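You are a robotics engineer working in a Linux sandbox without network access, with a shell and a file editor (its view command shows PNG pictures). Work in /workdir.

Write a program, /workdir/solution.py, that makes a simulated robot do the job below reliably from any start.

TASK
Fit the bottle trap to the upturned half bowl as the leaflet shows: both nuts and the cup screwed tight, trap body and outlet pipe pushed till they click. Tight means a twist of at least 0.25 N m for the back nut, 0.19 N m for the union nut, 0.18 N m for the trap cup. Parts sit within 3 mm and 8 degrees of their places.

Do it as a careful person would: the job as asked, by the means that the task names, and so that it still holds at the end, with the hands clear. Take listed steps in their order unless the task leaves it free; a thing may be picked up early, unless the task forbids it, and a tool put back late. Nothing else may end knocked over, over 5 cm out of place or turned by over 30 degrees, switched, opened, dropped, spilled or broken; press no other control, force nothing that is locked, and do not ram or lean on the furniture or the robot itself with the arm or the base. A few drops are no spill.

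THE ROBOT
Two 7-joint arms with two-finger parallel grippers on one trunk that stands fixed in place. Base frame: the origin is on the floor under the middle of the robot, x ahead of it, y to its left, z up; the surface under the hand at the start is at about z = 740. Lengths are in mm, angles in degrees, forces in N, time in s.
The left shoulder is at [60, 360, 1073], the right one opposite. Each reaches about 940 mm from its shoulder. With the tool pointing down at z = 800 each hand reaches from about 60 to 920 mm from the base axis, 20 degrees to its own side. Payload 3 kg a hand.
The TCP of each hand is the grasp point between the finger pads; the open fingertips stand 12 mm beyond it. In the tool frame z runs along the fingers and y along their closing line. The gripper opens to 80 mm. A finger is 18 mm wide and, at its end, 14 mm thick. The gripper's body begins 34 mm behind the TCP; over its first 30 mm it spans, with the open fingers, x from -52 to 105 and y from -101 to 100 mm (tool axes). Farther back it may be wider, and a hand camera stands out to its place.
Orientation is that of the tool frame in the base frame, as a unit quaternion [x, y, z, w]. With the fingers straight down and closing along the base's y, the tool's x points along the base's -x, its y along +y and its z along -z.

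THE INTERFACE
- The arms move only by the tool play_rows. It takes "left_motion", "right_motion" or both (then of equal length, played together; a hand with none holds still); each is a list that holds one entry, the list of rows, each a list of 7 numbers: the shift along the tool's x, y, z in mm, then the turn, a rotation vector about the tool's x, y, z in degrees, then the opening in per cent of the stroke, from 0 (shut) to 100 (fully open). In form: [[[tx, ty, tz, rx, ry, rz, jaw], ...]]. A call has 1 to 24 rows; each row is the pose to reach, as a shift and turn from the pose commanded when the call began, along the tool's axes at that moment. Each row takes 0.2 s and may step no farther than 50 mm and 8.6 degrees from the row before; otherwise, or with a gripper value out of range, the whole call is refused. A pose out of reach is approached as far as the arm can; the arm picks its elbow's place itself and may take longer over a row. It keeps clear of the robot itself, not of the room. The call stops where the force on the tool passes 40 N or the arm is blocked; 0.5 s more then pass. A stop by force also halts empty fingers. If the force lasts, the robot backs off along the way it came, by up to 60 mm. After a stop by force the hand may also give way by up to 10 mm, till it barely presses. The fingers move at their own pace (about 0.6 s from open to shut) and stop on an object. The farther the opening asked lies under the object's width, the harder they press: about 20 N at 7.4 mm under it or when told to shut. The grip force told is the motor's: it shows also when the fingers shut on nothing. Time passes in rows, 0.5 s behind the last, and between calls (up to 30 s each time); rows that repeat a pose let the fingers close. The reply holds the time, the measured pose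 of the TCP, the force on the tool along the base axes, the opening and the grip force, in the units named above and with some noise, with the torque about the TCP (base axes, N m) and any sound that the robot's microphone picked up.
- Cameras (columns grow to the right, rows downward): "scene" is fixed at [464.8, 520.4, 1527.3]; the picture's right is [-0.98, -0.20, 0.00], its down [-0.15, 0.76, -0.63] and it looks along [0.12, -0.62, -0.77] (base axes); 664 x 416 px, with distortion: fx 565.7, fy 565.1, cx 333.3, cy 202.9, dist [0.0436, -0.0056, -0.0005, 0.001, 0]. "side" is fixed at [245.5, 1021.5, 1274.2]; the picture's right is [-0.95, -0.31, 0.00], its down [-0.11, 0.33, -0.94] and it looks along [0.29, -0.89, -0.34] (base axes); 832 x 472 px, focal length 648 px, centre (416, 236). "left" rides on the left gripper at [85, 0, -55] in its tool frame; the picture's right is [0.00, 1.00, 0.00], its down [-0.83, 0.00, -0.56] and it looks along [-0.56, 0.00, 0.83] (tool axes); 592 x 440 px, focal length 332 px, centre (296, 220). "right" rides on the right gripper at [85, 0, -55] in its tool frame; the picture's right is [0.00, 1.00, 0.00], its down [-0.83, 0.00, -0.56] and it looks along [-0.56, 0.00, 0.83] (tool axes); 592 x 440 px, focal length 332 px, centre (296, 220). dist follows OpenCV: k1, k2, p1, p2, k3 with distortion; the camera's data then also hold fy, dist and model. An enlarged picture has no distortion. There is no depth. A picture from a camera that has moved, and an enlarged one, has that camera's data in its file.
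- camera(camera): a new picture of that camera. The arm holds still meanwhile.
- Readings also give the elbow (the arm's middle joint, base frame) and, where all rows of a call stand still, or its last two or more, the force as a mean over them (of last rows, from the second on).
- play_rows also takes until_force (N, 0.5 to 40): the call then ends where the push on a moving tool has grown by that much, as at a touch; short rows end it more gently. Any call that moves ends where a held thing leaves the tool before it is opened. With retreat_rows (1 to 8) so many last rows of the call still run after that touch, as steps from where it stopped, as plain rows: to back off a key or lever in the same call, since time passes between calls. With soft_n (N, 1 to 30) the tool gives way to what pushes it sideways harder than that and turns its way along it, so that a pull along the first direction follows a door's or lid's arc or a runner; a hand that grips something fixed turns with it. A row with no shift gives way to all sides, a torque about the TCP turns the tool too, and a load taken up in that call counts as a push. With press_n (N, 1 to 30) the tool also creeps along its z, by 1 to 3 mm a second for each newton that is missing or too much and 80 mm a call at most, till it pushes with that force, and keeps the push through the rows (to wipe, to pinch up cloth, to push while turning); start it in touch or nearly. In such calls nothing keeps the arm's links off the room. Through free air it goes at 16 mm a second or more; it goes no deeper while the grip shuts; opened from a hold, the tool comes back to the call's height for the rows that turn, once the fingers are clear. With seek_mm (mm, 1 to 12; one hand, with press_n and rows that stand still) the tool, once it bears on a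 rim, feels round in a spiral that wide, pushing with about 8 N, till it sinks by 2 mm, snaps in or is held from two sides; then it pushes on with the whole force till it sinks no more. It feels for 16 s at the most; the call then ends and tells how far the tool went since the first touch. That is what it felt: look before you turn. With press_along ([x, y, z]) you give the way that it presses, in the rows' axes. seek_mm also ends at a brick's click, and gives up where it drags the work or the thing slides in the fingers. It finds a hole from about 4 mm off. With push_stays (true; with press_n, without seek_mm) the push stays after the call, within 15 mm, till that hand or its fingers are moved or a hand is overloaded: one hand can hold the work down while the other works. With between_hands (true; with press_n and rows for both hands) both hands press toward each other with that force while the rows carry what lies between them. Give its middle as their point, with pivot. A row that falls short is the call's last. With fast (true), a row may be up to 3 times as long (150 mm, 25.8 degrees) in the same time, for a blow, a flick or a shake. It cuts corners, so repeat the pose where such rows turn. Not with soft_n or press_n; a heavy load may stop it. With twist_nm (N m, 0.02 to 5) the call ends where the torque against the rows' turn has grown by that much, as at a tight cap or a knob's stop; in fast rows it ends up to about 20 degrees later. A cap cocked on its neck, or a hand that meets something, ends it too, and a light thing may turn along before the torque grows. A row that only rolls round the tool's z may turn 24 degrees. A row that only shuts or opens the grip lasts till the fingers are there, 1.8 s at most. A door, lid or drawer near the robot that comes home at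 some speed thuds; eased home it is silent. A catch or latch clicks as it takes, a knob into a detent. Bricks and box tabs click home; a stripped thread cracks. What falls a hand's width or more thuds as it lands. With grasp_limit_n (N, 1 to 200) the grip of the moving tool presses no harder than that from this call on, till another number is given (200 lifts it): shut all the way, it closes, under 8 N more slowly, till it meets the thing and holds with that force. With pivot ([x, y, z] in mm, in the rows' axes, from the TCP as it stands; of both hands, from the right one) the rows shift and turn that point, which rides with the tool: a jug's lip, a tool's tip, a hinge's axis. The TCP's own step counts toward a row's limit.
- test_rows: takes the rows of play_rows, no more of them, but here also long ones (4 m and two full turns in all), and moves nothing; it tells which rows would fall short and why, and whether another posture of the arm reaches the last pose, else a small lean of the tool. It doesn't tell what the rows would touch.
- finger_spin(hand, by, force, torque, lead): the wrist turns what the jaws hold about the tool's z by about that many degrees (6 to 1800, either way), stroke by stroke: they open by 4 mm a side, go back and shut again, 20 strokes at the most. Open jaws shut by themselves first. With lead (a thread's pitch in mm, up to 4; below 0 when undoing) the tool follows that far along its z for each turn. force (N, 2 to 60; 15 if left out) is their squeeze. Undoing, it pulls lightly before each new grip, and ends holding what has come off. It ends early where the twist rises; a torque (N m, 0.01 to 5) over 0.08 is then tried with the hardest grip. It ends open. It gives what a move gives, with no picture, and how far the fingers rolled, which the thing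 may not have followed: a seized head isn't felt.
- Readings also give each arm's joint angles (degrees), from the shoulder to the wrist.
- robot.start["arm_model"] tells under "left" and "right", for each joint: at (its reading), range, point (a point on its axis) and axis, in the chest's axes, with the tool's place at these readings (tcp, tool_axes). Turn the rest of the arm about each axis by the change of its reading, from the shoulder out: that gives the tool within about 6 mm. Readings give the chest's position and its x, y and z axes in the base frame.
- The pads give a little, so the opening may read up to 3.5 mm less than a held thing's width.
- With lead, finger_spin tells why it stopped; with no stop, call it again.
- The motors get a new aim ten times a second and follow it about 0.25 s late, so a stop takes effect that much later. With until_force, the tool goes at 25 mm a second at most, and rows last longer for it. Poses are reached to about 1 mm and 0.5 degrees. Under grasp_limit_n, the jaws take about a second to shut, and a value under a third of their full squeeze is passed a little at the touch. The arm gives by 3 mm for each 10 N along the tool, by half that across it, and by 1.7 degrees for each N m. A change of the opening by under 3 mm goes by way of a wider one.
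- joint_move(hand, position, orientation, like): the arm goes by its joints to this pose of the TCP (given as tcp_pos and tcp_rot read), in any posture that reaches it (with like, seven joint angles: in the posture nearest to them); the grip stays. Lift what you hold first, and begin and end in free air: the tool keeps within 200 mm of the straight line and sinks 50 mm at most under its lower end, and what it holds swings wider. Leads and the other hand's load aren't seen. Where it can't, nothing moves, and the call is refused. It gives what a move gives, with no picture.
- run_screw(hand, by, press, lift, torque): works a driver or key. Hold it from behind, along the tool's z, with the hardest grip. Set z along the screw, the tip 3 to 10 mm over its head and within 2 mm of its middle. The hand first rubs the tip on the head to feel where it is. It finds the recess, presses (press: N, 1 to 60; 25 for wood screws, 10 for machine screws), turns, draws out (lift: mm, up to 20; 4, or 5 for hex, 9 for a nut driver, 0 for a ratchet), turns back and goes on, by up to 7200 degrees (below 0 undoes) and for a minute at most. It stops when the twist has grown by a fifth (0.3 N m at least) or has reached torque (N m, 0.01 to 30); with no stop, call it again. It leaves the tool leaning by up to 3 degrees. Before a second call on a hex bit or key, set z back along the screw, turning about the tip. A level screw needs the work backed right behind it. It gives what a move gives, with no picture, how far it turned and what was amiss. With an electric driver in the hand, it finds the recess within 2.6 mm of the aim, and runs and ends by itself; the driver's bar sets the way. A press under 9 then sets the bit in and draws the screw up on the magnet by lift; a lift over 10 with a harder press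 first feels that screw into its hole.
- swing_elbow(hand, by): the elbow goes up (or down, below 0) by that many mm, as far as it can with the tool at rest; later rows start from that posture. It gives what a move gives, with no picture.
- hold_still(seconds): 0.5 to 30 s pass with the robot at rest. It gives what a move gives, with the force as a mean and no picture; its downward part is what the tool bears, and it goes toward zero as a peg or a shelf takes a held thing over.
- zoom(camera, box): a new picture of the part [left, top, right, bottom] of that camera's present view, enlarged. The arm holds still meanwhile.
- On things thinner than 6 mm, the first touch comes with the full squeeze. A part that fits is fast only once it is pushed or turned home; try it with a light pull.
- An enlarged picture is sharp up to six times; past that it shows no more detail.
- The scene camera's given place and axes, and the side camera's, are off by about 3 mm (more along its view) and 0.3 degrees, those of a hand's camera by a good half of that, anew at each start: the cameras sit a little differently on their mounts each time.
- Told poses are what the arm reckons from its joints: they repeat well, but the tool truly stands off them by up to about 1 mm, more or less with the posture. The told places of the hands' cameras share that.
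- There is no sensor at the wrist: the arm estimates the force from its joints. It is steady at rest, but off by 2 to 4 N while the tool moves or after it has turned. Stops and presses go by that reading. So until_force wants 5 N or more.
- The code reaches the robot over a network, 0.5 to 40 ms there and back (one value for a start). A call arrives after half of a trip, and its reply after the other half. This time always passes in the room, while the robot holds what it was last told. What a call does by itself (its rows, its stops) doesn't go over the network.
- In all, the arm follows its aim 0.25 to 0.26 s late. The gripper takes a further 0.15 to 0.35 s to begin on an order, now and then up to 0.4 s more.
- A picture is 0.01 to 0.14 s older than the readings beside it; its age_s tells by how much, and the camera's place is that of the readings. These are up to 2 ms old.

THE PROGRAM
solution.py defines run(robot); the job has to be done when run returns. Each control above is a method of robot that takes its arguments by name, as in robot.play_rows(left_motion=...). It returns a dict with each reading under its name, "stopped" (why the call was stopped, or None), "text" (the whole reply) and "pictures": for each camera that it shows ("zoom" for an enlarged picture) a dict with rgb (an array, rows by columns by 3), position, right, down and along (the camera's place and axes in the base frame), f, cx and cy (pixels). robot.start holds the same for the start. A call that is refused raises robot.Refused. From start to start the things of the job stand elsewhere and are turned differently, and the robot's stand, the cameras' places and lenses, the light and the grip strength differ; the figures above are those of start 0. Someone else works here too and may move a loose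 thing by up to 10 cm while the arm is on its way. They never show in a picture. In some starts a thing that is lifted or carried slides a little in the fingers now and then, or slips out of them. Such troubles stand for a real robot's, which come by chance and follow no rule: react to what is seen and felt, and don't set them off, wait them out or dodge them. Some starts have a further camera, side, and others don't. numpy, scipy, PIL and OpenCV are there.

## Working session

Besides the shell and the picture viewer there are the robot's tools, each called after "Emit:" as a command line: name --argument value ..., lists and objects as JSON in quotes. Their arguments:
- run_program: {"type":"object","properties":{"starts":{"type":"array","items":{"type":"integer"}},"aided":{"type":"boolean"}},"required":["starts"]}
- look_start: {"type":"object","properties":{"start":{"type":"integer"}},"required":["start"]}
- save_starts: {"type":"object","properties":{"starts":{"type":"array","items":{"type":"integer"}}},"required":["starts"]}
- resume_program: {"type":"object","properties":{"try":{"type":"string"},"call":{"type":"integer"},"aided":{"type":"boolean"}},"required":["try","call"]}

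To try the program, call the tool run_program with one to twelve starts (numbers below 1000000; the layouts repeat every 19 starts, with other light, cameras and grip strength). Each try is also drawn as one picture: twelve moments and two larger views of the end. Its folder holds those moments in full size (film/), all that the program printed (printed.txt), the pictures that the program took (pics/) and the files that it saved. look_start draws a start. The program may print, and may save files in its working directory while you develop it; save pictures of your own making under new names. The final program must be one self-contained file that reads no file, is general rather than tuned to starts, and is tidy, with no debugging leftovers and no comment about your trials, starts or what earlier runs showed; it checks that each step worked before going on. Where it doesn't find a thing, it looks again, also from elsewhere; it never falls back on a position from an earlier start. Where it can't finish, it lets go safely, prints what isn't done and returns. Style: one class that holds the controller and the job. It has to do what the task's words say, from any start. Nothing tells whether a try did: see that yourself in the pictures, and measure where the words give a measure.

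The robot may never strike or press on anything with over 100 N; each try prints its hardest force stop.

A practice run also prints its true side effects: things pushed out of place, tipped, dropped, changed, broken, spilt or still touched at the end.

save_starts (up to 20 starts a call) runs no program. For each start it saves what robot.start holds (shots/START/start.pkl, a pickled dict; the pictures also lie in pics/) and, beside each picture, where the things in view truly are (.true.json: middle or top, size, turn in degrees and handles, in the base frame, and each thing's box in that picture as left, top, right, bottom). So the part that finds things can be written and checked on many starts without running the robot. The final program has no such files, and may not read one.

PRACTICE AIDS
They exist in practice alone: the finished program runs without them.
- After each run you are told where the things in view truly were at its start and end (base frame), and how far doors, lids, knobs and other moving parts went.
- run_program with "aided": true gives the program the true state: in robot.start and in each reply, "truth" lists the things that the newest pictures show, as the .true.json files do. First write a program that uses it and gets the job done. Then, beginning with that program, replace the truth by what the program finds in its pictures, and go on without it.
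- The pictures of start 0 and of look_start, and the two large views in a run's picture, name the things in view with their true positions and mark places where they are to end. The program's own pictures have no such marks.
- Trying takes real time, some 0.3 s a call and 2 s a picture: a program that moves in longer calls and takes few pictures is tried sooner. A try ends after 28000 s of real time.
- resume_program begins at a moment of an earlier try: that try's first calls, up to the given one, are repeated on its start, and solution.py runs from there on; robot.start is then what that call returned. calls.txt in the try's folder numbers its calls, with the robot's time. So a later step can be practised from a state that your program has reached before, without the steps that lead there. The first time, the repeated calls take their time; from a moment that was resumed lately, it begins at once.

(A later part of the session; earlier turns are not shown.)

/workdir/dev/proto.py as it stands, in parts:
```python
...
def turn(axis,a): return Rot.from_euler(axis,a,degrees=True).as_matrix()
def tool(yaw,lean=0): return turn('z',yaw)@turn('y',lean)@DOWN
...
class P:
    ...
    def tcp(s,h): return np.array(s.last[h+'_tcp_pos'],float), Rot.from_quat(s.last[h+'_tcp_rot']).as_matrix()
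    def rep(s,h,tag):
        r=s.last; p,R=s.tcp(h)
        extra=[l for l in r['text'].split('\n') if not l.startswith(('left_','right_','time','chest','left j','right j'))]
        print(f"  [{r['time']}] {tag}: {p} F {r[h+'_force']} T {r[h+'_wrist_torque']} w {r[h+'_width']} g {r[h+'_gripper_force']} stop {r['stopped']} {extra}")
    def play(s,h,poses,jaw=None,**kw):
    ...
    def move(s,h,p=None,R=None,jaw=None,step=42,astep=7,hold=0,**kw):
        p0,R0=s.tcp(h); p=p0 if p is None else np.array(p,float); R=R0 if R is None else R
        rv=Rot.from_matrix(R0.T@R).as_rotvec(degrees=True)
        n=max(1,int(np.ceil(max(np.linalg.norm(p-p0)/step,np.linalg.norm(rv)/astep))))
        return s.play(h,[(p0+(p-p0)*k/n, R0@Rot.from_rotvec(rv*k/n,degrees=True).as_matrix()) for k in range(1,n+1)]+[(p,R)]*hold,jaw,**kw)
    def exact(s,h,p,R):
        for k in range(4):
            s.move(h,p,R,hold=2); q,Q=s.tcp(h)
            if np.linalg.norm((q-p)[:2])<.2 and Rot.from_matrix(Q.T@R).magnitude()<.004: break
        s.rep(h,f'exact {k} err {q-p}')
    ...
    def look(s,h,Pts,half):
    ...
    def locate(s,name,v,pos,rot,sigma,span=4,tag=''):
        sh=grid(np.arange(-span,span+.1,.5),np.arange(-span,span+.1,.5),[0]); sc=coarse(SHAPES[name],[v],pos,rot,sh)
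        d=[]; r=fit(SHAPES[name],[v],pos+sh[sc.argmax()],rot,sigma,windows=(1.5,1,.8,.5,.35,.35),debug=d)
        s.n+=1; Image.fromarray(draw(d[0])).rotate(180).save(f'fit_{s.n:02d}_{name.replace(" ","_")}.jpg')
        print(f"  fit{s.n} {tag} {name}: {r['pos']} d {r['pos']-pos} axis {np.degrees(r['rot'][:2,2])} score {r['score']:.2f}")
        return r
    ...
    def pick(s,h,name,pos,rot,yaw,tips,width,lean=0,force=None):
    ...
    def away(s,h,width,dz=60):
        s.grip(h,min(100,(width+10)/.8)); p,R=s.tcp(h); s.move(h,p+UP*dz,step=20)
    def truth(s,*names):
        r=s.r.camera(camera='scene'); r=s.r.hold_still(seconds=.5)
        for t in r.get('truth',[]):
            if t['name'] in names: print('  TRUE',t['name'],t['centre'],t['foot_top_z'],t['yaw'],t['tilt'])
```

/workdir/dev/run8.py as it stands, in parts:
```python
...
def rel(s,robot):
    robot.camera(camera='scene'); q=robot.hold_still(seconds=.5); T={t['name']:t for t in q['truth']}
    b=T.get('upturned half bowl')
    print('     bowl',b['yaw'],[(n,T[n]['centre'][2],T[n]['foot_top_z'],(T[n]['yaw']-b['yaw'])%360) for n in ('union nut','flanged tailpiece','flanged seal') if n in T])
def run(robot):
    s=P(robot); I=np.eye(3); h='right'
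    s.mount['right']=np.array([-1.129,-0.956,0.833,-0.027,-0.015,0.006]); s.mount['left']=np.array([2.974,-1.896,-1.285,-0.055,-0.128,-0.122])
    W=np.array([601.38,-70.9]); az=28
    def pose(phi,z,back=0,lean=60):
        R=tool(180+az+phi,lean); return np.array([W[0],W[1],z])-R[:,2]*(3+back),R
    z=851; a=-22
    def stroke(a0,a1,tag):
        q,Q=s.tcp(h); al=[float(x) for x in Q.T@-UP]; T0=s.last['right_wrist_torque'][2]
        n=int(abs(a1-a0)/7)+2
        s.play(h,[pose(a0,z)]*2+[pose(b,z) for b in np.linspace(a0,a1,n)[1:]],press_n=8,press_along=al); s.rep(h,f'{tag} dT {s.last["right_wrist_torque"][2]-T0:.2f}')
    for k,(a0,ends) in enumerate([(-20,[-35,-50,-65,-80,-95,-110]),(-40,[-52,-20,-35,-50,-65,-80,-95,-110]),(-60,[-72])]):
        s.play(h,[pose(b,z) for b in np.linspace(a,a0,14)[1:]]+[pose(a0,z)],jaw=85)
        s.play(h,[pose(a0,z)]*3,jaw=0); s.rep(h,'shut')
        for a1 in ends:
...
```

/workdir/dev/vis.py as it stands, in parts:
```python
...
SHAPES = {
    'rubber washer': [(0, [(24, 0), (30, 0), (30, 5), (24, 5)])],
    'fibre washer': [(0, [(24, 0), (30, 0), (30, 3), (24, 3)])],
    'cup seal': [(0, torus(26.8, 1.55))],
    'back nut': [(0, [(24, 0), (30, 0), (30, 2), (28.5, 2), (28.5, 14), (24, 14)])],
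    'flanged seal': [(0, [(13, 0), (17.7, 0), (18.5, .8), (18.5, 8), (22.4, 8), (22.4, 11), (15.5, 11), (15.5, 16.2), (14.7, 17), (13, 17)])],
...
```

Emit:
resume_program --try "runs/016_start0" --call 287 --aided true

```text
start 0: the program ran to its end; ended at 645 s after 116 calls; force stops 0; side effects: none; picture: runs/022_start0/film.png
truly, at the start (base frame, mm): upturned half bowl middle [602.0, -73.0, 793.0], turned -88.0 degrees; rubber washer middle [631.0, 103.0, 751.0], turned -98.0 degrees; fibre washer middle [720.0, 91.0, 750.0], turned -98.0 degrees; flanged seal middle [521.0, 73.0, 748.0], turned -90.0 degrees; flanged tailpiece middle [801.0, -96.0, 771.0], turned 15.0 degrees; dip tube middle [421.0, -309.0, 774.0], turned -123.0 degrees; cup seal middle [809.0, 79.0, 751.0], turned -98.0 degrees; back nut middle [530.0, 151.0, 747.0], turned -100.0 degrees; union nut middle [806.0, -232.0, 751.0], turned -10.0 degrees; trap body middle [616.0, -279.0, 777.0], turned -85.0 degrees; trap cup middle [523.0, -264.0, 764.0], turned -5.0 degrees; outlet pipe middle [426.0, -233.0, 777.0], turned -80.0 degrees; sump seal middle [555.0, -405.0, 751.0], turned -90.0 degrees; flat screen middle [695.0, -405.0, 750.0], turned -90.0 degrees; seal rest middle [555.0, -405.0, 744.0], turned -90.0 degrees; blue filter cartridge middle [595.0, 262.0, 782.0], turned -90.0 degrees
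truly, at the end (base frame, mm): upturned half bowl middle [602.0, -70.0, 793.0], turned -96.0 degrees; rubber washer middle [601.0, -70.0, 812.0], turned -97.0 degrees; fibre washer middle [601.0, -70.0, 816.0], turned -98.0 degrees; flanged seal middle [602.0, -70.0, 845.0], turned -108.0 degrees; flanged tailpiece middle [602.0, -70.0, 879.0], turned 7.0 degrees; dip tube middle [421.0, -309.0, 774.0], turned -123.0 degrees; cup seal middle [808.0, 79.0, 751.0], turned -98.0 degrees; back nut middle [602.0, -70.0, 825.0], turned -115.0 degrees; union nut middle [602.0, -70.0, 845.0], turned -97.0 degrees; trap body middle [599.0, -94.0, 924.0], turned -96.0 degrees; trap cup middle [523.0, -264.0, 764.0], turned -5.0 degrees; outlet pipe middle [426.0, -233.0, 777.0], turned -80.0 degrees; washer rest middle [718.0, 91.0, 744.0], turned -98.0 degrees; trap leaflet middle [960.0, -34.0, 873.0], turned -91.0 degrees; white filter cartridge middle [685.0, 262.0, 782.0], turned -90.0 degrees; blue filter cartridge middle [595.0, 262.0, 782.0], turned -90.0 degrees
s [-0.21  0.14] score 0.70
  held [ 0.15  0.09 57.23] [ 0.05 -0.01  0.08]
  [610.9] exact 3 err [ 0.28 -0.51  0.31]: [602.1 -70.8 969.9] F [-0.2, -1.3, -1.4] T [0.18, 0.06, 0.05] w 56.6 g 20.3 stop None []
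  [612.6] on: [601.5 -69.8 960. ] F [2.1, 0.8, 0.6] T [-0.15, 0.03, 0.09] w 56.6 g 20.0 stop None []
  TRUE trap body [599.0, -94.0, 940.0] [902.0, 978.0] -97.0 0
  [616.4] on: [601.7 -70.5 943.8] F [-1.8, -1.6, -2.1] T [0.25, -0.16, -0.05] w 56.6 g 20.1 stop stopped in row 11 (right hand): the force on the tool changed by as much as was asked; the commanded pose now lies on the row's line, as far along as the tool got ['heard: snap', "stopped in row 11 (right hand): the force on the tool changed by as much as was asked; the commanded pose now lies on the row's line, as far along as the tool got"]
  TRUE trap body [599.0, -94.0, 924.0] [887.0, 962.0] -96.0 0
  [618.6] push: [601.7 -70.4 943.8] F [-2.4, -2.0, 2.4] T [0.23, -0.15, -0.06] w 56.6 g 19.8 stop None []
  TRUE trap body [599.0, -94.0, 924.0] [887.0, 962.0] -96.0 0
  [620.8] push: [601.8 -70.5 943.8] F [-3.8, -2.1, 6.0] T [0.07, -0.16, 0.05] w 56.6 g 19.6 stop None []
  TRUE trap body [599.0, -94.0, 924.0] [886.0, 962.0] -96.0 0
  [623.0] push: [601.8 -70.4 943.7] F [-5.1, -3.1, 9.7] T [0.21, -0.01, 0.06] w 56.6 g 20.0 stop None []
  TRUE trap body [599.0, -94.0, 924.0] [886.0, 962.0] -96.0 0
  [625.1] push: [601.8 -70.3 943.7] F [-6.5, -3.9, 13.2] T [0.15, 0.01, 0.05] w 56.6 g 20.0 stop None []
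  TRUE trap body [599.0, -94.0, 924.0] [886.0, 962.0] -96.0 0
  [627.3] push: [602.1 -70.1 943.3] F [-5.3, -3.4, 16.4] T [0.01, -0.09, -0.11] w 56.6 g 19.7 stop None []
  TRUE trap body [599.0, -94.0, 924.0] [886.0, 962.0] -96.0 0
  [629.5] push: [602.1 -70.1 943.2] F [-6.3, -3.9, 20.3] T [-0.04, -0.04, -0.01] w 56.6 g 20.0 stop None []
  TRUE trap body [599.0, -94.0, 924.0] [886.0, 962.0] -96.0 0
  [631.7] push: [602.2 -70.1 943.2] F [-8.0, -4.7, 24.3] T [-0.02, -0.06, 0.17] w 56.6 g 19.8 stop None []
  TRUE trap body [599.0, -94.0, 924.0] [886.0, 962.0] -96.0 0
  [636.0] grip: [602.2 -70.1 943.2] F [-2.8, -0.8, -0.2] T [0.14, -0.22, -0.03] w 66.9 g 0.0 stop None []
  TRUE upturned half bowl [602.0, -70.0, 793.0] [740.0, 846.0] -96.0 0
  TRUE trap body [599.0, -94.0, 924.0] [887.0, 962.0] -96.0 0
B [601.51 -70.13 887.  ] -96.0
  fit4  trap body: [602.04 -70.17 886.14] d [ 0.53 -0.03 -0.86] axis [-0. -0.] score 0.73
  fit5  trap body: [602.09 -70.27 886.17] d [ 0.59 -0.14 -0.83] axis [-0.  0.] score 0.74
```

```bash
cd /workdir; cut -c1-230 runs/022_start0/printed.txt
```

```text
  [527.5] shut: [598.5 -71.  852.3] F [0.8, -0.2, 3.1] T [-0.05, 0.66, -0.05] w 55.7 g 19.8 stop None []
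  [529.0] fwd0 -20->-35 dT -0.02: [598.8 -70.8 852.1] F [-0.6, -0.3, 8.6] T [0.05, 0.65, -0.07] w 55.7 g 19.9 stop None []
  [530.5] fwd0 -35->-50 dT 0.00: [598.9 -70.3 852. ] F [-3.4, -3.4, 9.3] T [0.17, 0.58, -0.07] w 55.7 g 19.6 stop None []
  [532.0] fwd0 -50->-65 dT -0.05: [599.4 -69.1 852.3] F [-1.1, -0.9, 9.9] T [0.1, 0.44, -0.12] w 55.7 g 19.5 stop None []
  [533.7] fwd0 -65->-80 dT 0.42: [599.9 -68.7 852.2] F [-2.5, -1.2, 7.9] T [0.08, 0.19, 0.3] w 55.7 g 19.8 stop None []
  [535.2] fwd0 -80->-95 dT -0.40: [600.2 -68.3 851.7] F [-1.7, -0.6, 7.9] T [0.3, 0.12, -0.1] w 55.7 g 19.8 stop None []
  [536.8] fwd0 -95->-110 dT 0.77: [601.3 -67.8 851.3] F [-4.1, 0.9, 2.9] T [-0.02, -0.16, 0.67] w 55.2 g 19.2 stop None []
  [538.4] opened: [601.5 -68.9 850.1] F [-0.3, 1.4, 0.4] T [-0.08, -0.1, 0.03] w 68.3 g 0.0 stop None []
     bowl -93.0 [('flanged tailpiece', 879.0, [848.0, 910.0], 104.0), ('flanged seal', 845.0, [837.0, 854.0], 349.0)]
  [543.9] shut: [598.7 -70.  852.3] F [1.4, 3.3, 2.7] T [-0.27, 0.48, -0.26] w 55.2 g 19.7 stop None []
  [545.2] fwd1 -40->-52 dT 0.48: [600.2 -70.1 851.5] F [1.8, 1.7, 6.7] T [-0.27, 0.41, 0.22] w 56.0 g 20.0 stop None []
     bowl -96.0 [('union nut', 845.0, [834.0, 855.0], 70.0), ('flanged tailpiece', 879.0, [848.0, 910.0], 104.0), ('flanged seal', 845.0, [837.0, 854.0], 349.0)]
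  [548.2] fwd1 -52->-20 dT -0.30: [599.2 -70.9 851.3] F [0.5, 3.5, 7.6] T [-0.26, 0.34, -0.08] w 56.0 g 19.9 stop None []
     bowl -96.0 [('union nut', 845.0, [835.0, 856.0], 101.0), ('flanged tailpiece', 879.0, [848.0, 910.0], 104.0), ('flanged seal', 845.0, [837.0, 854.0], 349.0)]
  [550.8] fwd1 -20->-35 dT -0.11: [598.9 -70.7 851.1] F [4.3, 1.9, 9.7] T [0.15, 0.44, -0.19] w 56.0 g 19.7 stop None []
     bowl -96.0 [('union nut', 845.0, [835.0, 856.0], 86.0), ('flanged tailpiece', 879.0, [848.0, 910.0], 104.0), ('flanged seal', 845.0, [837.0, 854.0], 349.0)]
  [553.4] fwd1 -35->-50 dT 0.16: [598.6 -70.3 851. ] F [0.7, -1.0, 6.6] T [0.08, 0.07, -0.03] w 56.0 g 20.0 stop None []
     bowl -96.0 [('union nut', 845.0, [834.0, 855.0], 71.0), ('flanged tailpiece', 879.0, [848.0, 910.0], 104.0), ('flanged seal', 845.0, [837.0, 854.0], 349.0)]
  [556.0] fwd1 -50->-65 dT -0.20: [598.9 -69.8 850.9] F [1.1, -1.5, 7.7] T [-0.07, 0.04, -0.23] w 56.0 g 20.2 stop None []
     bowl -96.0 [('union nut', 845.0, [834.0, 855.0], 56.0), ('flanged tailpiece', 879.0, [848.0, 910.0], 104.0), ('flanged seal', 845.0, [837.0, 854.0], 349.0)]
  [558.6] fwd1 -65->-80 dT 0.12: [599.7 -69.1 850.9] F [-3.5, -3.4, 10.2] T [0.0, 0.06, -0.11] w 56.0 g 19.7 stop None []
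     bowl -96.0 [('union nut', 845.0, [834.0, 855.0], 41.0), ('flanged tailpiece', 879.0, [848.0, 910.0], 104.0), ('flanged seal', 845.0, [837.0, 854.0], 349.0)]
  [561.2] fwd1 -80->-95 dT 0.31: [600.1 -68.7 850.8] F [-4.5, -2.2, 7.8] T [-0.07, 0.16, 0.2] w 56.0 g 20.3 stop None []
     bowl -96.0 [('union nut', 845.0, [834.0, 855.0], 26.0), ('flanged tailpiece', 879.0, [848.0, 910.0], 104.0), ('flanged seal', 845.0, [837.0, 854.0], 349.0)]
  [563.8] fwd1 -95->-110 dT -0.05: [600.9 -68.2 850.6] F [-3.7, -2.3, 8.8] T [0.28, 0.23, 0.15] w 56.0 g 20.2 stop None []
     bowl -96.0 [('flanged tailpiece', 879.0, [848.0, 910.0], 104.0), ('flanged seal', 845.0, [837.0, 854.0], 349.0)]
  [566.6] opened: [600.9 -68.3 850.6] F [-1.0, 0.3, 1.7] T [0.21, -0.01, 0.13] w 67.8 g 0.0 stop None []
     bowl -96.0 [('flanged tailpiece', 879.0, [848.0, 910.0], 104.0), ('flanged seal', 845.0, [837.0, 854.0], 349.0)]
  [572.6] shut: [599.1 -69.3 852.1] F [1.1, 4.4, 0.9] T [-0.13, 0.43, -0.31] w 55.4 g 19.8 stop None []
  [573.9] fwd2 -60->-72 dT 0.44: [599.5 -69.  852. ] F [-3.3, 1.2, 9.2] T [0.03, 0.51, 0.13] w 55.4 g 20.1 stop None []
  [575.7] opened: [599.5 -69.1 852. ] F [-0.7, 1.2, 1.3] T [-0.06, 0.3, -0.1] w 68.3 g 0.0 stop None []
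     bowl -96.0 [('union nut', 845.0, [834.0, 855.0], 359.0), ('flanged tailpiece', 879.0, [848.0, 910.0], 103.0), ('flanged seal', 845.0, [837.0, 854.0], 348.0)]
[23.7, 13.8, 10.5, 114.0, -3.0, 52.4, -59.0]
  fit1 empty flanged tailpiece: [601.72 -70.42 848.36] d [ 0.72  0.58 -0.04] axis [-0. -0.] score 0.71
[ 616. -279.  740.] -85.0 (array([601., -71., 740.]), -96.0)
PICK trap body
  fit2 pre trap body: [ 614.17 -254.8   739.95] d [ 0.26  0.3  -0.05] axis [-0.  0.] score 0.85
  [596.0] exact 3 err [-0.27 -0.1  -0.15]: [ 613.9 -254.9  829.5] F [-0.2, 1.0, 4.3] T [-0.19, 0.01, 0.16] w 68.3 g 0.0 stop None []
  [598.3] down: [ 614.  -254.8  797.4] F [0.6, -1.2, -0.1] T [0.08, 0.09, 0.02] w 68.3 g 0.0 stop None []
  [600.7] grip: [ 614.1 -254.7  797.1] F [0.9, -1.5, -1.0] T [0.03, 0.12, 0.07] w 56.6 g 20.4 stop None []
  held [ 0.09  0.1  57.15]
  [603.3] lifted: [ 614.1 -254.1  987.2] F [0.0, -1.3, -1.7] T [0.27, 0.05, 0.13] w 56.6 g 20.0 stop None []
  fit3 hand trap body: [601.52 -70.79 934.37] d [ 0.01 -0.05 -0.08] axis [-0.21  0.14] score 0.70
  held [ 0.15  0.09 57.23] [ 0.05 -0.01  0.08]
  [610.9] exact 3 err [ 0.28 -0.51  0.31]: [602.1 -70.8 969.9] F [-0.2, -1.3, -1.4] T [0.18, 0.06, 0.05] w 56.6 g 20.3 stop None []
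  [612.6] on: [601.5 -69.8 960. ] F [2.1, 0.8, 0.6] T [-0.15, 0.03, 0.09] w 56.6 g 20.0 stop None []
  TRUE trap body [599.0, -94.0, 940.0] [902.0, 978.0] -97.0 0
  [616.4] on: [601.7 -70.5 943.8] F [-1.8, -1.6, -2.1] T [0.25, -0.16, -0.05] w 56.6 g 20.1 stop stopped in row 11 (right hand): the force on the tool changed by as much as was asked; the commanded pose now lies on the row's line,
  TRUE trap body [599.0, -94.0, 924.0] [887.0, 962.0] -96.0 0
  [618.6] push: [601.7 -70.4 943.8] F [-2.4, -2.0, 2.4] T [0.23, -0.15, -0.06] w 56.6 g 19.8 stop None []
  TRUE trap body [599.0, -94.0, 924.0] [887.0, 962.0] -96.0 0
  [620.8] push: [601.8 -70.5 943.8] F [-3.8, -2.1, 6.0] T [0.07, -0.16, 0.05] w 56.6 g 19.6 stop None []
  TRUE trap body [599.0, -94.0, 924.0] [886.0, 962.0] -96.0 0
  [623.0] push: [601.8 -70.4 943.7] F [-5.1, -3.1, 9.7] T [0.21, -0.01, 0.06] w 56.6 g 20.0 stop None []
  TRUE trap body [599.0, -94.0, 924.0] [886.0, 962.0] -96.0 0
  [625.1] push: [601.8 -70.3 943.7] F [-6.5, -3.9, 13.2] T [0.15, 0.01, 0.05] w 56.6 g 20.0 stop None []
  TRUE trap body [599.0, -94.0, 924.0] [886.0, 962.0] -96.0 0
  [627.3] push: [602.1 -70.1 943.3] F [-5.3, -3.4, 16.4] T [0.01, -0.09, -0.11] w 56.6 g 19.7 stop None []
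  TRUE trap body [599.0, -94.0, 924.0] [886.0, 962.0] -96.0 0
  [629.5] push: [602.1 -70.1 943.2] F [-6.3, -3.9, 20.3] T [-0.04, -0.04, -0.01] w 56.6 g 20.0 stop None []
  TRUE trap body [599.0, -94.0, 924.0] [886.0, 962.0] -96.0 0
  [631.7] push: [602.2 -70.1 943.2] F [-8.0, -4.7, 24.3] T [-0.02, -0.06, 0.17] w 56.6 g 19.8 stop None []
  TRUE trap body [599.0, -94.0, 924.0] [886.0, 962.0] -96.0 0
  [636.0] grip: [602.2 -70.1 943.2] F [-2.8, -0.8, -0.2] T [0.14, -0.22, -0.03] w 66.9 g 0.0 stop None []
  TRUE upturned half bowl [602.0, -70.0, 793.0] [740.0, 846.0] -96.0 0
  TRUE trap body [599.0, -94.0, 924.0] [887.0, 962.0] -96.0 0
B [601.51 -70.13 887.  ] -96.0
  fit4  trap body: [602.04 -70.17 886.14] d [ 0.53 -0.03 -0.86] axis [-0. -0.] score 0.73
  fit5  trap body: [602.09 -70.27 886.17] d [ 0.59 -0.14 -0.83] axis [-0.  0.] score 0.74
```

```bash
cd /workdir; sed -n 286,410p runs/022_start0/calls.txt | tr '\n' ';'; ls runs/022_start0
```

```text
286 519.8 s hold_still;287 522.5 s play_rows;288 525.9 s play_rows;289 527.5 s play_rows;290 529.0 s play_rows;291 530.5 s play_rows;292 532.0 s play_rows;293 533.7 s play_rows;294 535.2 s play_rows;295 536.8 s play_rows;296 538.4 s play_rows;297 538.4 s camera;298 539.4 s hold_still;299 542.8 s play_rows;300 543.9 s play_rows;301 545.2 s play_rows;302 545.2 s camera;303 546.3 s hold_still;304 548.2 s play_rows;305 548.2 s camera;306 549.2 s hold_still;307 550.8 s play_rows;308 550.8 s camera;309 551.8 s hold_still;310 553.4 s play_rows;311 553.5 s camera;312 554.5 s hold_still;313 556.0 s play_rows;314 556.0 s camera;315 557.1 s hold_still;316 558.6 s play_rows;317 558.6 s camera;318 559.7 s hold_still;319 561.2 s play_rows;320 561.2 s camera;321 562.3 s hold_still;322 563.8 s play_rows;323 563.8 s camera;324 564.9 s hold_still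;325 566.6 s play_rows;326 566.6 s camera;327 567.7 s hold_still;328 571.0 s play_rows;329 572.6 s play_rows;330 573.9 s play_rows;331 575.7 s play_rows;332 575.7 s camera;333 576.8 s hold_still;334 578.1 s play_rows;335 579.2 s play_rows;336 581.9 s play_rows;337 582.0 s camera;338 583.0 s hold_still;339 584.5 s play_rows;340 584.5 s zoom;341 586.2 s play_rows;342 586.2 s camera;343 587.3 s hold_still;344 588.0 s play_rows;345 588.9 s play_rows;346 590.6 s play_rows;347 590.6 s zoom;348 591.5 s play_rows;349 592.7 s play_rows;350 593.8 s play_rows;351 594.9 s play_rows;352 596.0 s play_rows;353 598.3 s play_rows;354 599.6 s play_rows;355 600.7 s play_rows;356 601.6 s play_rows;357 603.3 s play_rows;358 605.4 s play_rows;359 605.5 s zoom;360 605.7 s camera;361 606.4 s play_rows;362 607.5 s play_rows;363 608.7 s play_rows;364 609.8 s play_rows;365 610.9 s play_rows;366 612.6 s play_rows;367 612.6 s camera;368 613.7 s hold_still;369 616.4 s play_rows;370 616.4 s camera;371 617.5 s hold_still;372 618.6 s play_rows;373 618.6 s camera;374 619.6 s hold_still;375 620.8 s play_rows;376 620.8 s camera;377 621.8 s hold_still;378 623.0 s play_rows;379 623.0 s camera;380 624.0 s hold_still;381 625.1 s play_rows;382 625.2 s camera;383 626.2 s hold_still;384 627.3 s play_rows;385 627.3 s camera;386 628.4 s hold_still;387 629.5 s play_rows;388 629.5 s camera;389 630.6 s hold_still;390 631.7 s play_rows;391 631.7 s camera;392 632.8 s hold_still;393 634.9 s play_rows;394 636.0 s play_rows;395 637.4 s play_rows;396 637.4 s camera;397 638.5 s hold_still;398 638.5 s camera;399 639.5 s hold_still;400 640.8 s play_rows;401 640.9 s zoom;402 644.5 s play_rows;403 644.5 s zoom;calls.txt
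film
film.png
fit_01_flanged_tailpiece.jpg
fit_02_trap_body.jpg
fit_03_trap_body.jpg
fit_04_trap_body.jpg
fit_05_trap_body.jpg
pics
printed.txt
solution.py
```

```bash
cd /workdir; python - <<'EOF'
s=open('dev/run8.py').read()
a=s.index("    z=851; a=-22")
s=s[:a]+'''    W=np.array([601.6,-70.4]); z=851; a=-72
    def stroke(a0,a1,tag,press):
        q,Q=s.tcp(h); al=[float(x) for x in Q.T@-UP]; T0=s.last['right_wrist_torque'][2]
        n=int(abs(a1-a0)/7)+2
        s.play(h,[pose(a0,z)]*1+[pose(b,z) for b in np.linspace(a0,a1,n)[1:]],**(dict(press_n=press,press_along=al) if press else {})); s.rep(h,f'{tag} dT {s.last["right_wrist_torque"][2]-T0:.2f}')
    for k,(a0,ends,press) in enumerate([(-45,[-57,-69,-81,-40,-55,-70,-85,-40,-55,-70,-85],8),(-50,[-20,-35,-50,-62,-74],0),(-60,[-72],8)]):
        s.play(h,[pose(b,z) for b in np.linspace(a,a0,14)[1:]]+[pose(a0,z)],jaw=85)
        s.play(h,[pose(a0,z)]*3,jaw=0); s.rep(h,'shut')
        for a1 in ends:
            stroke(a0,a1,f'fwd{k} {a0}->{a1}',press); a0=a1; rel(s,robot)
        q,Q=s.tcp(h); a=np.degrees(np.arctan2(Q[1,2],Q[0,2]))-az
        r=robot.play_rows(right_motion=[[[0,0,0,0,0,0,85]]*3]); s.last=r; s.jaw[h]=85; s.rep(h,'opened'); rel(s,robot)
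'''
open('dev/run9.py','w').write(s)
EOF
cat dev/vis.py dev/proto.py dev/run9.py > solution.py
```

```text
(no output)
```

Emit:
resume_program --try "runs/022_start0" --call 333 --aided true

```text
start 0: the program ran to its end; ended at 642 s after 66 calls; force stops 0; side effects: none; picture: runs/023_start0/film.png
truly, at the start (base frame, mm): upturned half bowl middle [602.0, -73.0, 793.0], turned -88.0 degrees; rubber washer middle [631.0, 103.0, 751.0], turned -98.0 degrees; fibre washer middle [720.0, 91.0, 750.0], turned -98.0 degrees; flanged seal middle [521.0, 73.0, 748.0], turned -90.0 degrees; flanged tailpiece middle [801.0, -96.0, 771.0], turned 15.0 degrees; dip tube middle [421.0, -309.0, 774.0], turned -123.0 degrees; cup seal middle [809.0, 79.0, 751.0], turned -98.0 degrees; back nut middle [530.0, 151.0, 747.0], turned -100.0 degrees; union nut middle [806.0, -232.0, 751.0], turned -10.0 degrees; trap body middle [616.0, -279.0, 777.0], turned -85.0 degrees; trap cup middle [523.0, -264.0, 764.0], turned -5.0 degrees; outlet pipe middle [426.0, -233.0, 777.0], turned -80.0 degrees; sump seal middle [555.0, -405.0, 751.0], turned -90.0 degrees; flat screen middle [695.0, -405.0, 750.0], turned -90.0 degrees; seal rest middle [555.0, -405.0, 744.0], turned -90.0 degrees; blue filter cartridge middle [595.0, 262.0, 782.0], turned -90.0 degrees
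truly, at the end (base frame, mm): upturned half bowl middle [597.0, -67.0, 793.0], turned -104.0 degrees; rubber washer middle [597.0, -66.0, 812.0], turned -106.0 degrees; flanged seal middle [597.0, -66.0, 845.0], turned -117.0 degrees; flanged tailpiece middle [598.0, -67.0, 879.0], turned -3.0 degrees; dip tube middle [421.0, -309.0, 774.0], turned -123.0 degrees; cup seal middle [808.0, 79.0, 751.0], turned -98.0 degrees; back nut middle [597.0, -67.0, 825.0], turned -123.0 degrees; union nut middle [597.0, -67.0, 844.0], turned -111.0 degrees; trap body middle [616.0, -279.0, 777.0], turned -85.0 degrees; trap cup middle [523.0, -264.0, 764.0], turned -5.0 degrees; outlet pipe middle [426.0, -233.0, 777.0], turned -80.0 degrees; washer rest middle [718.0, 91.0, 744.0], turned -98.0 degrees; blue filter cartridge middle [595.0, 262.0, 782.0], turned -90.0 degrees; white filter cartridge middle [685.0, 262.0, 782.0], turned -90.0 degrees; sump seal middle [555.0, -405.0, 751.0], turned -90.0 degrees; trap leaflet middle [960.0, -34.0, 873.0], turned -91.0 degrees
.0), ('flanged seal', 845.0, [837.0, 854.0], 348.0)]
  [616.7] shut: [599.5 -69.1 851.8] F [-6.0, -2.4, 3.1] T [0.01, 0.39, 0.09] w 56.0 g 20.1 stop None []
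  [618.6] fwd1 -50->-20 dT -0.28: [599.8 -71.2 852.6] F [2.7, 4.1, 4.7] T [0.07, 0.71, -0.19] w 56.0 g 19.8 stop None []
     bowl -81.0 [('union nut', 844.0, [834.0, 855.0], 356.0), ('flanged tailpiece', 879.0, [848.0, 910.0], 102.0), ('flanged seal', 845.0, [837.0, 854.0], 348.0)]
  [621.0] fwd1 -20->-35 dT 0.32: [598.5 -70.7 852.6] F [2.3, 0.7, 2.6] T [-0.1, 0.51, 0.13] w 56.0 g 20.0 stop None []
     bowl -91.0 [('union nut', 844.0, [834.0, 855.0], 355.0), ('flanged tailpiece', 879.0, [848.0, 910.0], 102.0), ('flanged seal', 845.0, [837.0, 854.0], 348.0)]
  [623.4] fwd1 -35->-50 dT -0.40: [599.1 -68.6 853.2] F [1.0, 2.4, 2.1] T [-0.41, 0.64, -0.27] w 55.2 g 18.8 stop None []
     bowl -96.0 [('union nut', 844.0, [834.0, 855.0], 355.0), ('flanged tailpiece', 879.0, [848.0, 910.0], 102.0), ('flanged seal', 845.0, [837.0, 854.0], 348.0)]
  [625.6] fwd1 -50->-62 dT 0.56: [599.6 -69.9 853.1] F [1.0, 0.1, 1.7] T [-0.06, 0.31, 0.29] w 55.7 g 20.2 stop None []
     bowl -100.0 [('union nut', 844.0, [834.0, 855.0], 354.0), ('flanged tailpiece', 879.0, [848.0, 910.0], 101.0), ('flanged seal', 845.0, [837.0, 854.0], 347.0)]
  [627.7] fwd1 -62->-74 dT -0.04: [599.8 -67.4 852.3] F [-1.5, 1.0, 5.6] T [0.06, 0.34, 0.25] w 55.7 g 20.0 stop None []
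     bowl -102.0 [('union nut', 844.0, [834.0, 855.0], 354.0), ('flanged tailpiece', 879.0, [848.0, 910.0], 101.0), ('flanged seal', 845.0, [837.0, 854.0], 347.0)]
  [630.3] opened: [599.8 -67.8 852.1] F [-0.3, 1.5, 2.3] T [0.05, 0.28, -0.12] w 67.8 g 0.1 stop None []
     bowl -102.0 [('union nut', 844.0, [834.0, 855.0], 354.0), ('flanged tailpiece', 879.0, [848.0, 910.0], 101.0), ('flanged seal', 845.0, [837.0, 854.0], 347.0)]
  [636.3] shut: [600.  -68.5 852. ] F [0.4, 5.2, 2.2] T [-0.27, 0.62, -0.47] w 55.4 g 20.5 stop None []
  [637.5] fwd2 -60->-72 dT 0.87: [599.9 -69.2 851.2] F [0.5, -0.5, 7.4] T [-0.05, 0.3, 0.4] w 56.0 g 19.9 stop None []
     bowl -104.0 [('union nut', 845.0, [834.0, 855.0], 353.0), ('flanged tailpiece', 879.0, [848.0, 910.0], 101.0), ('flanged seal', 845.0, [837.0, 854.0], 347.0)]
  [640.5] opened: [599.9 -69.1 851.2] F [-0.6, 1.9, 1.8] T [0.01, 0.18, 0.0] w 68.0 g 0.1 stop None []
     bowl -104.0 [('union nut', 844.0, [834.0, 855.0], 353.0), ('flanged tailpiece', 879.0, [848.0, 910.0], 101.0), ('flanged seal', 845.0, [837.0, 854.0], 347.0)]
```

```bash
cd /workdir; cut -c1-170 runs/023_start0/printed.txt
```

```text
  [581.8] shut: [599.  -69.5 852.6] F [0.8, 0.5, 0.8] T [0.14, 0.26, 0.09] w 55.2 g 19.4 stop None []
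  [582.9] fwd0 -45->-57 dT 0.18: [600.1 -68.6 851.5] F [1.3, 0.5, 5.6] T [-0.3, 0.32, 0.27] w 55.7 g 20.0 stop None []
     bowl -97.0 [('union nut', 844.0, [834.0, 855.0], 355.0), ('flanged tailpiece', 879.0, [848.0, 910.0], 103.0), ('flanged seal', 845.0, [837.0, 854.0], 348.0)]
  [585.1] fwd0 -57->-69 dT -0.08: [599.5 -68.8 850. ] F [0.8, 0.7, 5.1] T [0.08, 0.1, 0.19] w 55.7 g 19.6 stop None []
     bowl -98.0 [('union nut', 844.0, [834.0, 855.0], 355.0), ('flanged tailpiece', 879.0, [848.0, 910.0], 103.0), ('flanged seal', 845.0, [837.0, 854.0], 348.0)]
  [587.3] fwd0 -69->-81 dT 0.44: [600.  -68.7 849. ] F [0.7, -1.1, 8.0] T [0.08, 0.21, 0.63] w 55.4 g 20.3 stop None []
     bowl -100.0 [('union nut', 844.0, [834.0, 855.0], 355.0), ('flanged tailpiece', 879.0, [848.0, 910.0], 103.0), ('flanged seal', 845.0, [837.0, 854.0], 348.0)]
  [590.3] fwd0 -81->-40 dT -0.85: [599.4 -68.9 848.6] F [2.9, 3.7, 8.3] T [0.04, 0.6, -0.22] w 55.2 g 20.3 stop None []
     bowl -99.0 [('union nut', 845.0, [834.0, 855.0], 28.0), ('flanged tailpiece', 879.0, [848.0, 910.0], 103.0), ('flanged seal', 845.0, [837.0, 854.0], 348.0)]
  [592.6] fwd0 -40->-55 dT 0.06: [598.4 -70.5 848.6] F [0.8, 0.2, 5.1] T [-0.01, 0.22, -0.16] w 55.2 g 19.4 stop None []
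     bowl -99.0 [('union nut', 845.0, [834.0, 855.0], 15.0), ('flanged tailpiece', 879.0, [848.0, 910.0], 103.0), ('flanged seal', 845.0, [837.0, 854.0], 348.0)]
  [595.0] fwd0 -55->-70 dT 0.10: [599.4 -68.9 848.5] F [-0.8, -0.1, 6.4] T [0.07, 0.4, -0.06] w 55.2 g 19.3 stop None []
     bowl -99.0 [('union nut', 845.0, [834.0, 855.0], 1.0), ('flanged tailpiece', 879.0, [848.0, 910.0], 102.0), ('flanged seal', 845.0, [837.0, 854.0], 348.0)]
  [597.4] fwd0 -70->-85 dT 0.45: [600.4 -66.4 847.6] F [1.9, 0.4, 6.4] T [0.0, 0.27, 0.39] w 55.7 g 19.9 stop None []
     bowl -103.0 [('union nut', 844.0, [834.0, 855.0], 355.0), ('flanged tailpiece', 879.0, [848.0, 910.0], 102.0), ('flanged seal', 845.0, [837.0, 854.0], 348.0)]
  [600.6] fwd0 -85->-40 dT -0.56: [599.3 -69.9 847.5] F [1.7, 3.7, 6.3] T [-0.21, 0.21, -0.17] w 55.2 g 20.0 stop None []
     bowl -102.0 [('union nut', 845.0, [834.0, 855.0], 32.0), ('flanged tailpiece', 879.0, [848.0, 910.0], 103.0), ('flanged seal', 845.0, [837.0, 854.0], 348.0)]
  [603.0] fwd0 -40->-55 dT -0.16: [599.3 -69.9 847.4] F [1.0, 1.5, 9.5] T [0.19, 0.31, -0.33] w 55.2 g 19.9 stop None []
     bowl -102.0 [('union nut', 845.0, [834.0, 855.0], 18.0), ('flanged tailpiece', 879.0, [848.0, 910.0], 102.0), ('flanged seal', 845.0, [837.0, 854.0], 348.0)]
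  [605.4] fwd0 -55->-70 dT 0.48: [599.3 -69.7 847.2] F [-0.7, -1.2, 7.0] T [-0.1, 0.04, 0.15] w 55.2 g 20.3 stop None []
     bowl -102.0 [('union nut', 845.0, [834.0, 855.0], 4.0), ('flanged tailpiece', 879.0, [848.0, 910.0], 102.0), ('flanged seal', 845.0, [837.0, 854.0], 348.0)]
  [607.7] fwd0 -70->-85 dT 0.19: [600.3 -66.9 846.5] F [0.3, -0.2, 7.6] T [-0.05, 0.34, 0.34] w 55.4 g 19.7 stop None []
     bowl -105.0 [('union nut', 844.0, [834.0, 855.0], 355.0), ('flanged tailpiece', 879.0, [848.0, 910.0], 102.0), ('flanged seal', 845.0, [837.0, 854.0], 348.0)]
  [610.7] opened: [600.3 -66.9 846.5] F [0.3, 0.4, 0.4] T [-0.03, 0.13, -0.12] w 68.3 g 0.0 stop None []
     bowl -105.0 [('union nut', 844.0, [834.0, 855.0], 355.0), ('flanged tailpiece', 879.0, [848.0, 910.0], 102.0), ('flanged seal', 845.0, [837.0, 854.0], 348.0)]
  [616.7] shut: [599.5 -69.1 851.8] F [-6.0, -2.4, 3.1] T [0.01, 0.39, 0.09] w 56.0 g 20.1 stop None []
  [618.6] fwd1 -50->-20 dT -0.28: [599.8 -71.2 852.6] F [2.7, 4.1, 4.7] T [0.07, 0.71, -0.19] w 56.0 g 19.8 stop None []
     bowl -81.0 [('union nut', 844.0, [834.0, 855.0], 356.0), ('flanged tailpiece', 879.0, [848.0, 910.0], 102.0), ('flanged seal', 845.0, [837.0, 854.0], 348.0)]
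  [621.0] fwd1 -20->-35 dT 0.32: [598.5 -70.7 852.6] F [2.3, 0.7, 2.6] T [-0.1, 0.51, 0.13] w 56.0 g 20.0 stop None []
     bowl -91.0 [('union nut', 844.0, [834.0, 855.0], 355.0), ('flanged tailpiece', 879.0, [848.0, 910.0], 102.0), ('flanged seal', 845.0, [837.0, 854.0], 348.0)]
  [623.4] fwd1 -35->-50 dT -0.40: [599.1 -68.6 853.2] F [1.0, 2.4, 2.1] T [-0.41, 0.64, -0.27] w 55.2 g 18.8 stop None []
     bowl -96.0 [('union nut', 844.0, [834.0, 855.0], 355.0), ('flanged tailpiece', 879.0, [848.0, 910.0], 102.0), ('flanged seal', 845.0, [837.0, 854.0], 348.0)]
  [625.6] fwd1 -50->-62 dT 0.56: [599.6 -69.9 853.1] F [1.0, 0.1, 1.7] T [-0.06, 0.31, 0.29] w 55.7 g 20.2 stop None []
     bowl -100.0 [('union nut', 844.0, [834.0, 855.0], 354.0), ('flanged tailpiece', 879.0, [848.0, 910.0], 101.0), ('flanged seal', 845.0, [837.0, 854.0], 347.0)]
  [627.7] fwd1 -62->-74 dT -0.04: [599.8 -67.4 852.3] F [-1.5, 1.0, 5.6] T [0.06, 0.34, 0.25] w 55.7 g 20.0 stop None []
     bowl -102.0 [('union nut', 844.0, [834.0, 855.0], 354.0), ('flanged tailpiece', 879.0, [848.0, 910.0], 101.0), ('flanged seal', 845.0, [837.0, 854.0], 347.0)]
  [630.3] opened: [599.8 -67.8 852.1] F [-0.3, 1.5, 2.3] T [0.05, 0.28, -0.12] w 67.8 g 0.1 stop None []
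     bowl -102.0 [('union nut', 844.0, [834.0, 855.0], 354.0), ('flanged tailpiece', 879.0, [848.0, 910.0], 101.0), ('flanged seal', 845.0, [837.0, 854.0], 347.0)]
  [636.3] shut: [600.  -68.5 852. ] F [0.4, 5.2, 2.2] T [-0.27, 0.62, -0.47] w 55.4 g 20.5 stop None []
  [637.5] fwd2 -60->-72 dT 0.87: [599.9 -69.2 851.2] F [0.5, -0.5, 7.4] T [-0.05, 0.3, 0.4] w 56.0 g 19.9 stop None []
     bowl -104.0 [('union nut', 845.0, [834.0, 855.0], 353.0), ('flanged tailpiece', 879.0, [848.0, 910.0], 101.0), ('flanged seal', 845.0, [837.0, 854.0], 347.0)]
  [640.5] opened: [599.9 -69.1 851.2] F [-0.6, 1.9, 1.8] T [0.01, 0.18, 0.0] w 68.0 g 0.1 stop None []
     bowl -104.0 [('union nut', 844.0, [834.0, 855.0], 353.0), ('flanged tailpiece', 879.0, [848.0, 910.0], 101.0), ('flanged seal', 845.0, [837.0, 854.0], 347.0)]
```

```bash
cd /workdir; cat > dev/run10.py <<'EOF'
def where(s,robot,n):
    for cam in ('right','scene','left','side'):
        robot.camera(camera=cam); r=robot.hold_still(seconds=.5)
        for t in r['truth']:
            if t['name']==n: return np.r_[t['centre'][:2],t['foot_top_z'][0]],t['yaw']
def run(robot):
    s=P(robot); I=np.eye(3); h='right'; BODY='trap body'
    s.mount['right']=np.array([-1.129,-0.956,0.833,-0.027,-0.015,0.006]); s.mount['left']=np.array([2.974,-1.896,-1.285,-0.055,-0.128,-0.122])
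    B=np.array([602.05,-70.2,886.2]); rot=turn('z',-96); s.safe=1010
    def keep(v,tag):
        pickle.dump({k:v[k] for k in ('rgb','eye','axes','f','centre','free')},open(f'view_{tag}.pkl','wb'))
    def target(h,R,tag):
        s.move(h,B+UP*135,R,hold=3); v=s.look(h,[B+UP*40,B+UP*75],50); keep(v,tag)
        return s.locate(BODY,v,B,rot,[3,3,3,0,0,3])
    def inhand(h,n,T,R,up=20):
        top=max(z for r,z in SHAPES[n][0][1])
        goal=T+UP*up-R@s.held[0]; p,_=s.tcp(h)
        s.move(h,[goal[0],goal[1],max(p[2],goal[2])],R); s.move(h,goal,R,hold=3)
        p,Q=s.tcp(h); pos,ro=p+Q@s.held[0],Q@s.held[1]
        v=s.look(h,[pos,pos+UP*top],36); keep(v,'hand_'+n.replace(' ','_')); s.locate(n,v,pos,ro,[3,3,3,3,3,0],tag='hand')
        g=T-R@(s.held[0]*[1,0,1]); s.move(h,g+UP*3,R); s.exact(h,g+UP*2,R); return g
    for rows in ([[0,0,-50,0,0,0,50]],[[-400,0,0,0,0,0,50],[-400,0,0,0,0,170,50],[0,0,0,0,0,170,50],[0,0,0,0,0,300,50]]):
        r=robot.test_rows(right_motion=[rows]); print({k:v for k,v in r.items()})
    s.move(h,s.tcp(h)[0]+UP*40); s.move(h,[300,-520,1100],tool(0))
    h='left'; R=tool(-96); t=target(h,R,'l0')
    n='cup seal'; s.move(h,[790,85,1010],tool(-98)); s.pick(h,n,np.array([808.3,79,749.]),I,-98,-2.5,58)
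    g=inhand(h,n,t['pos']+UP*74.7,R)
    s.move(h,g-UP*7,R,step=2,until_force=6); s.rep(h,'on'); s.truth(n)
    s.away(h,58,60); s.truth(n,'upturned half bowl'); t=target(h,R,'l1')
    s.move(h,s.tcp(h)[0]+UP*60); s.move(h,[300,520,1100],tool(30))
    h='right'; R=tool(84); t=target(h,R,'r0')
    n='dip tube'; s.pick(h,n,np.array([421,-309,740.]),I,90,56,36)
    g=inhand(h,n,t['pos']+UP*74.7,R)
    s.move(h,g-UP*53,R,step=3,until_force=6); s.rep(h,'on'); s.truth(n)
    p,_=s.tcp(h); s.move(h,p-UP*2,R,hold=2); s.rep(h,'push'); s.truth(n)
    s.away(h,36,40); s.truth(n,'upturned half bowl'); t=target(h,R,'r1')
    s.safe=1020
    n='trap cup'; s.pick(h,n,np.array([523,-264,740.]),I,90,28,58)
    g=inhand(h,n,t['pos']+UP*74.7,R,35)
    s.move(h,g-UP*15,R,step=2,until_force=6); s.rep(h,'on'); s.truth(n,BODY)
    def roll(a,jaw,rate=23,**kw):
        k=int(np.ceil(abs(a)/rate)); s.jaw[h]=jaw
        s.last=robot.play_rows(**{h+'_motion':[[[0,0,0,0,0,a*i/k,jaw] for i in range(1,k+1)]]},**kw)
    def jaws(j):
        s.jaw[h]=j; s.last=robot.play_rows(**{h+'_motion':[[[0,0,0,0,0,0,j]]*2]})
    roll(150,0,press_n=6); s.rep(h,'first'); s.truth(n,BODY); total=150
    for k in range(7):
        T=s.last[h+'_wrist_torque'][2]; jaws(85); print('twist',T-s.last[h+'_wrist_torque'][2])
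        if s.last['stopped'] or (k and stopped): break
        roll(-270,85); jaws(0); print(s.last[h+'_joint angles'])
        roll(270,0,press_n=6,twist_nm=.35); total+=270; s.rep(h,f'stroke {total}'); stopped=s.last['stopped']; print(s.last[h+'_joint angles']); s.truth(n,BODY,'upturned half bowl')
    roll(-40,85); jaws(0)
    for k in range(3):
        roll(12,0,press_n=8); s.rep(h,'seg'); s.truth(n,BODY,'upturned half bowl')
    T=s.last[h+'_wrist_torque'][2]; jaws(85); print('twist',T-s.last[h+'_wrist_torque'][2])
    s.move(h,s.tcp(h)[0]+UP*50); s.move(h,R=tool(40)); s.move(h,R=R)
    c,yaw=where(s,robot,BODY); rot=turn('z',yaw); B=c-24*rot[:,0]; B[2]=886.2; R=tool(yaw+180)
    s.move(h,B+UP*160+rot[:,0]*30,R,hold=3); v=s.look(h,[B+UP*60+rot[:,0]*57,B+UP*70],40); keep(v,'r2'); t=s.locate(BODY,v,B,rot,[3,3,3,0,0,5])
    n='outlet pipe'; s.pick(h,n,np.array([426,-233,740.]),I,90,50,32)
    g=inhand(h,n,t['pos']+UP*73+t['rot'][:,0]*57,R)
    s.move(h,g-UP*40,R,step=2,until_force=7); s.rep(h,'on'); s.truth(n)
    for k in range(5):
        p,_=s.tcp(h); s.move(h,p-UP*2,R,hold=2); s.rep(h,'push'); s.truth(n,'upturned half bowl')
        if s.last[h+'_force'][2]>14: break
    s.away(h,32,60); s.truth(n,BODY,'trap cup','upturned half bowl')
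EOF
cat dev/vis.py dev/proto.py dev/run10.py > solution.py; python -m py_compile solution.py
```

```text
(no output)
```

Emit:
resume_program --try "runs/022_start0" --call 403 --aided true

```text
start 0: the program ran to its end; ended at 901 s after 182 calls; force stops 1, the hardest at 40 N; side effects: wa dip on the floor; wa body is still touched; picture: runs/024_start0/film.png
truly, at the start (base frame, mm): upturned half bowl middle [602.0, -73.0, 793.0], turned -88.0 degrees; rubber washer middle [631.0, 103.0, 751.0], turned -98.0 degrees; fibre washer middle [720.0, 91.0, 750.0], turned -98.0 degrees; flanged seal middle [521.0, 73.0, 748.0], turned -90.0 degrees; flanged tailpiece middle [801.0, -96.0, 771.0], turned 15.0 degrees; dip tube middle [421.0, -309.0, 774.0], turned -123.0 degrees; cup seal middle [809.0, 79.0, 751.0], turned -98.0 degrees; back nut middle [530.0, 151.0, 747.0], turned -100.0 degrees; union nut middle [806.0, -232.0, 751.0], turned -10.0 degrees; trap body middle [616.0, -279.0, 777.0], turned -85.0 degrees; trap cup middle [523.0, -264.0, 764.0], turned -5.0 degrees; outlet pipe middle [426.0, -233.0, 777.0], turned -80.0 degrees; sump seal middle [555.0, -405.0, 751.0], turned -90.0 degrees; flat screen middle [695.0, -405.0, 750.0], turned -90.0 degrees; seal rest middle [555.0, -405.0, 744.0], turned -90.0 degrees; blue filter cartridge middle [595.0, 262.0, 782.0], turned -90.0 degrees
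truly, at the end (base frame, mm): upturned half bowl middle [602.0, -69.0, 793.0], turned -96.0 degrees; rubber washer middle [601.0, -69.0, 812.0], turned -97.0 degrees; fibre washer middle [601.0, -68.0, 816.0], turned -98.0 degrees; flanged tailpiece middle [602.0, -69.0, 879.0], turned 7.0 degrees; dip tube middle [196.0, 608.0, 18.0], turned 20.0 degrees; cup seal middle [808.0, 80.0, 751.0], turned -98.0 degrees; back nut middle [602.0, -69.0, 825.0], turned -115.0 degrees; union nut middle [602.0, -69.0, 845.0], turned -97.0 degrees; trap body middle [319.0, 543.0, 1055.0], turned 34.0 degrees; trap cup middle [633.0, 60.0, 769.0], turned 48.0 degrees; outlet pipe middle [375.0, 353.0, 777.0], turned 41.0 degrees; outlet elbow middle [570.0, 343.0, 763.0], turned -90.0 degrees; bridge link middle [570.0, 416.0, 763.0], turned -90.0 degrees; blue filter cartridge middle [595.0, 262.0, 782.0], turned -90.0 degrees; pressure gauge middle [570.0, 495.0, 763.0], turned -90.0 degrees; peg strip middle [570.0, 498.0, 749.0], turned -90.0 degrees
 other arm); the commanded pose now lies on the row's line, as far along as the tool got"]
  TRUE outlet pipe [379.0, 361.0, 1056.0] [1017.0, 1094.0] 12.0 4
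  [883.6] push: [ 380.5  356.8 1079.1] F [2.5, -0.5, -0.3] T [0.15, 0.24, -0.15] w 31.1 g 20.0 stop None ['right hand out of reach, approached as far as the arm can: row 2 (row 2: the arm is stretched; short by 2.0 mm and 3.0 degrees)', 'stops so far: 1, the hardest at 40 N']
  TRUE upturned half bowl [602.0, -69.0, 793.0] [740.0, 846.0] -96.0 0
  TRUE outlet pipe [380.0, 359.0, 1055.0] [1017.0, 1094.0] 20.0 3
  [885.5] push: [ 379.5  356.  1078. ] F [3.3, -3.6, -2.0] T [0.26, 0.16, -0.07] w 31.1 g 20.1 stop None ['right hand out of reach, approached as far as the arm can: row 1 (row 1: the arm is stretched; short by 2.0 mm and 3.0 degrees)', 'stops so far: 1, the hardest at 40 N']
  TRUE upturned half bowl [602.0, -69.0, 793.0] [740.0, 846.0] -96.0 0
  TRUE outlet pipe [379.0, 358.0, 1054.0] [1016.0, 1092.0] 24.0 3
  [888.1] push: [ 377.5  355.4 1077. ] F [0.0, -4.8, 0.0] T [0.42, -0.21, -0.05] w 31.1 g 20.0 stop None ['right hand out of reach, approached as far as the arm can: row 1 (row 1: the arm is stretched; short by 1.0 mm and 3.0 degrees)', 'stops so far: 1, the hardest at 40 N']
  TRUE upturned half bowl [602.0, -69.0, 793.0] [740.0, 846.0] -96.0 0
  TRUE outlet pipe [378.0, 356.0, 1053.0] [1015.0, 1092.0] 27.0 2
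  [891.2] push: [ 376.1  353.2 1075.8] F [0.3, -2.1, -3.9] T [0.07, -0.12, 0.13] w 31.1 g 20.2 stop None ['right hand out of reach, approached as far as the arm can: row 3 (row 3: the arm is stretched; short by 3.0 mm and 6.0 degrees)', 'stops so far: 1, the hardest at 40 N']
  TRUE upturned half bowl [602.0, -69.0, 793.0] [740.0, 846.0] -96.0 0
  TRUE outlet pipe [376.0, 353.0, 1051.0] [1013.0, 1089.0] 34.0 1
  [894.2] push: [ 376.   352.1 1073.8] F [1.9, -1.1, -2.2] T [0.09, 0.09, -0.22] w 31.1 g 19.8 stop None ['stops so far: 1, the hardest at 40 N']
  TRUE upturned half bowl [602.0, -69.0, 793.0] [740.0, 846.0] -96.0 0
  TRUE outlet pipe [375.0, 352.0, 1049.0] [1012.0, 1087.0] 40.0 1
  [898.2] grip: [ 375.8  351.8 1073.5] F [0.3, -3.5, -0.9] T [0.41, -0.05, -0.11] w 42.3 g 0.1 stop None ['stops so far: 1, the hardest at 40 N']
  TRUE upturned half bowl [602.0, -69.0, 793.0] [740.0, 846.0] -96.0 0
  TRUE trap body [319.0, 543.0, 1054.0] [1014.0, 1095.0] 34.0 3
  TRUE trap cup [633.0, 60.0, 769.0] [734.0, 803.0] 48.0 92
  TRUE outlet pipe [375.0, 353.0, 777.0] [740.0, 815.0] 41.0 0
```

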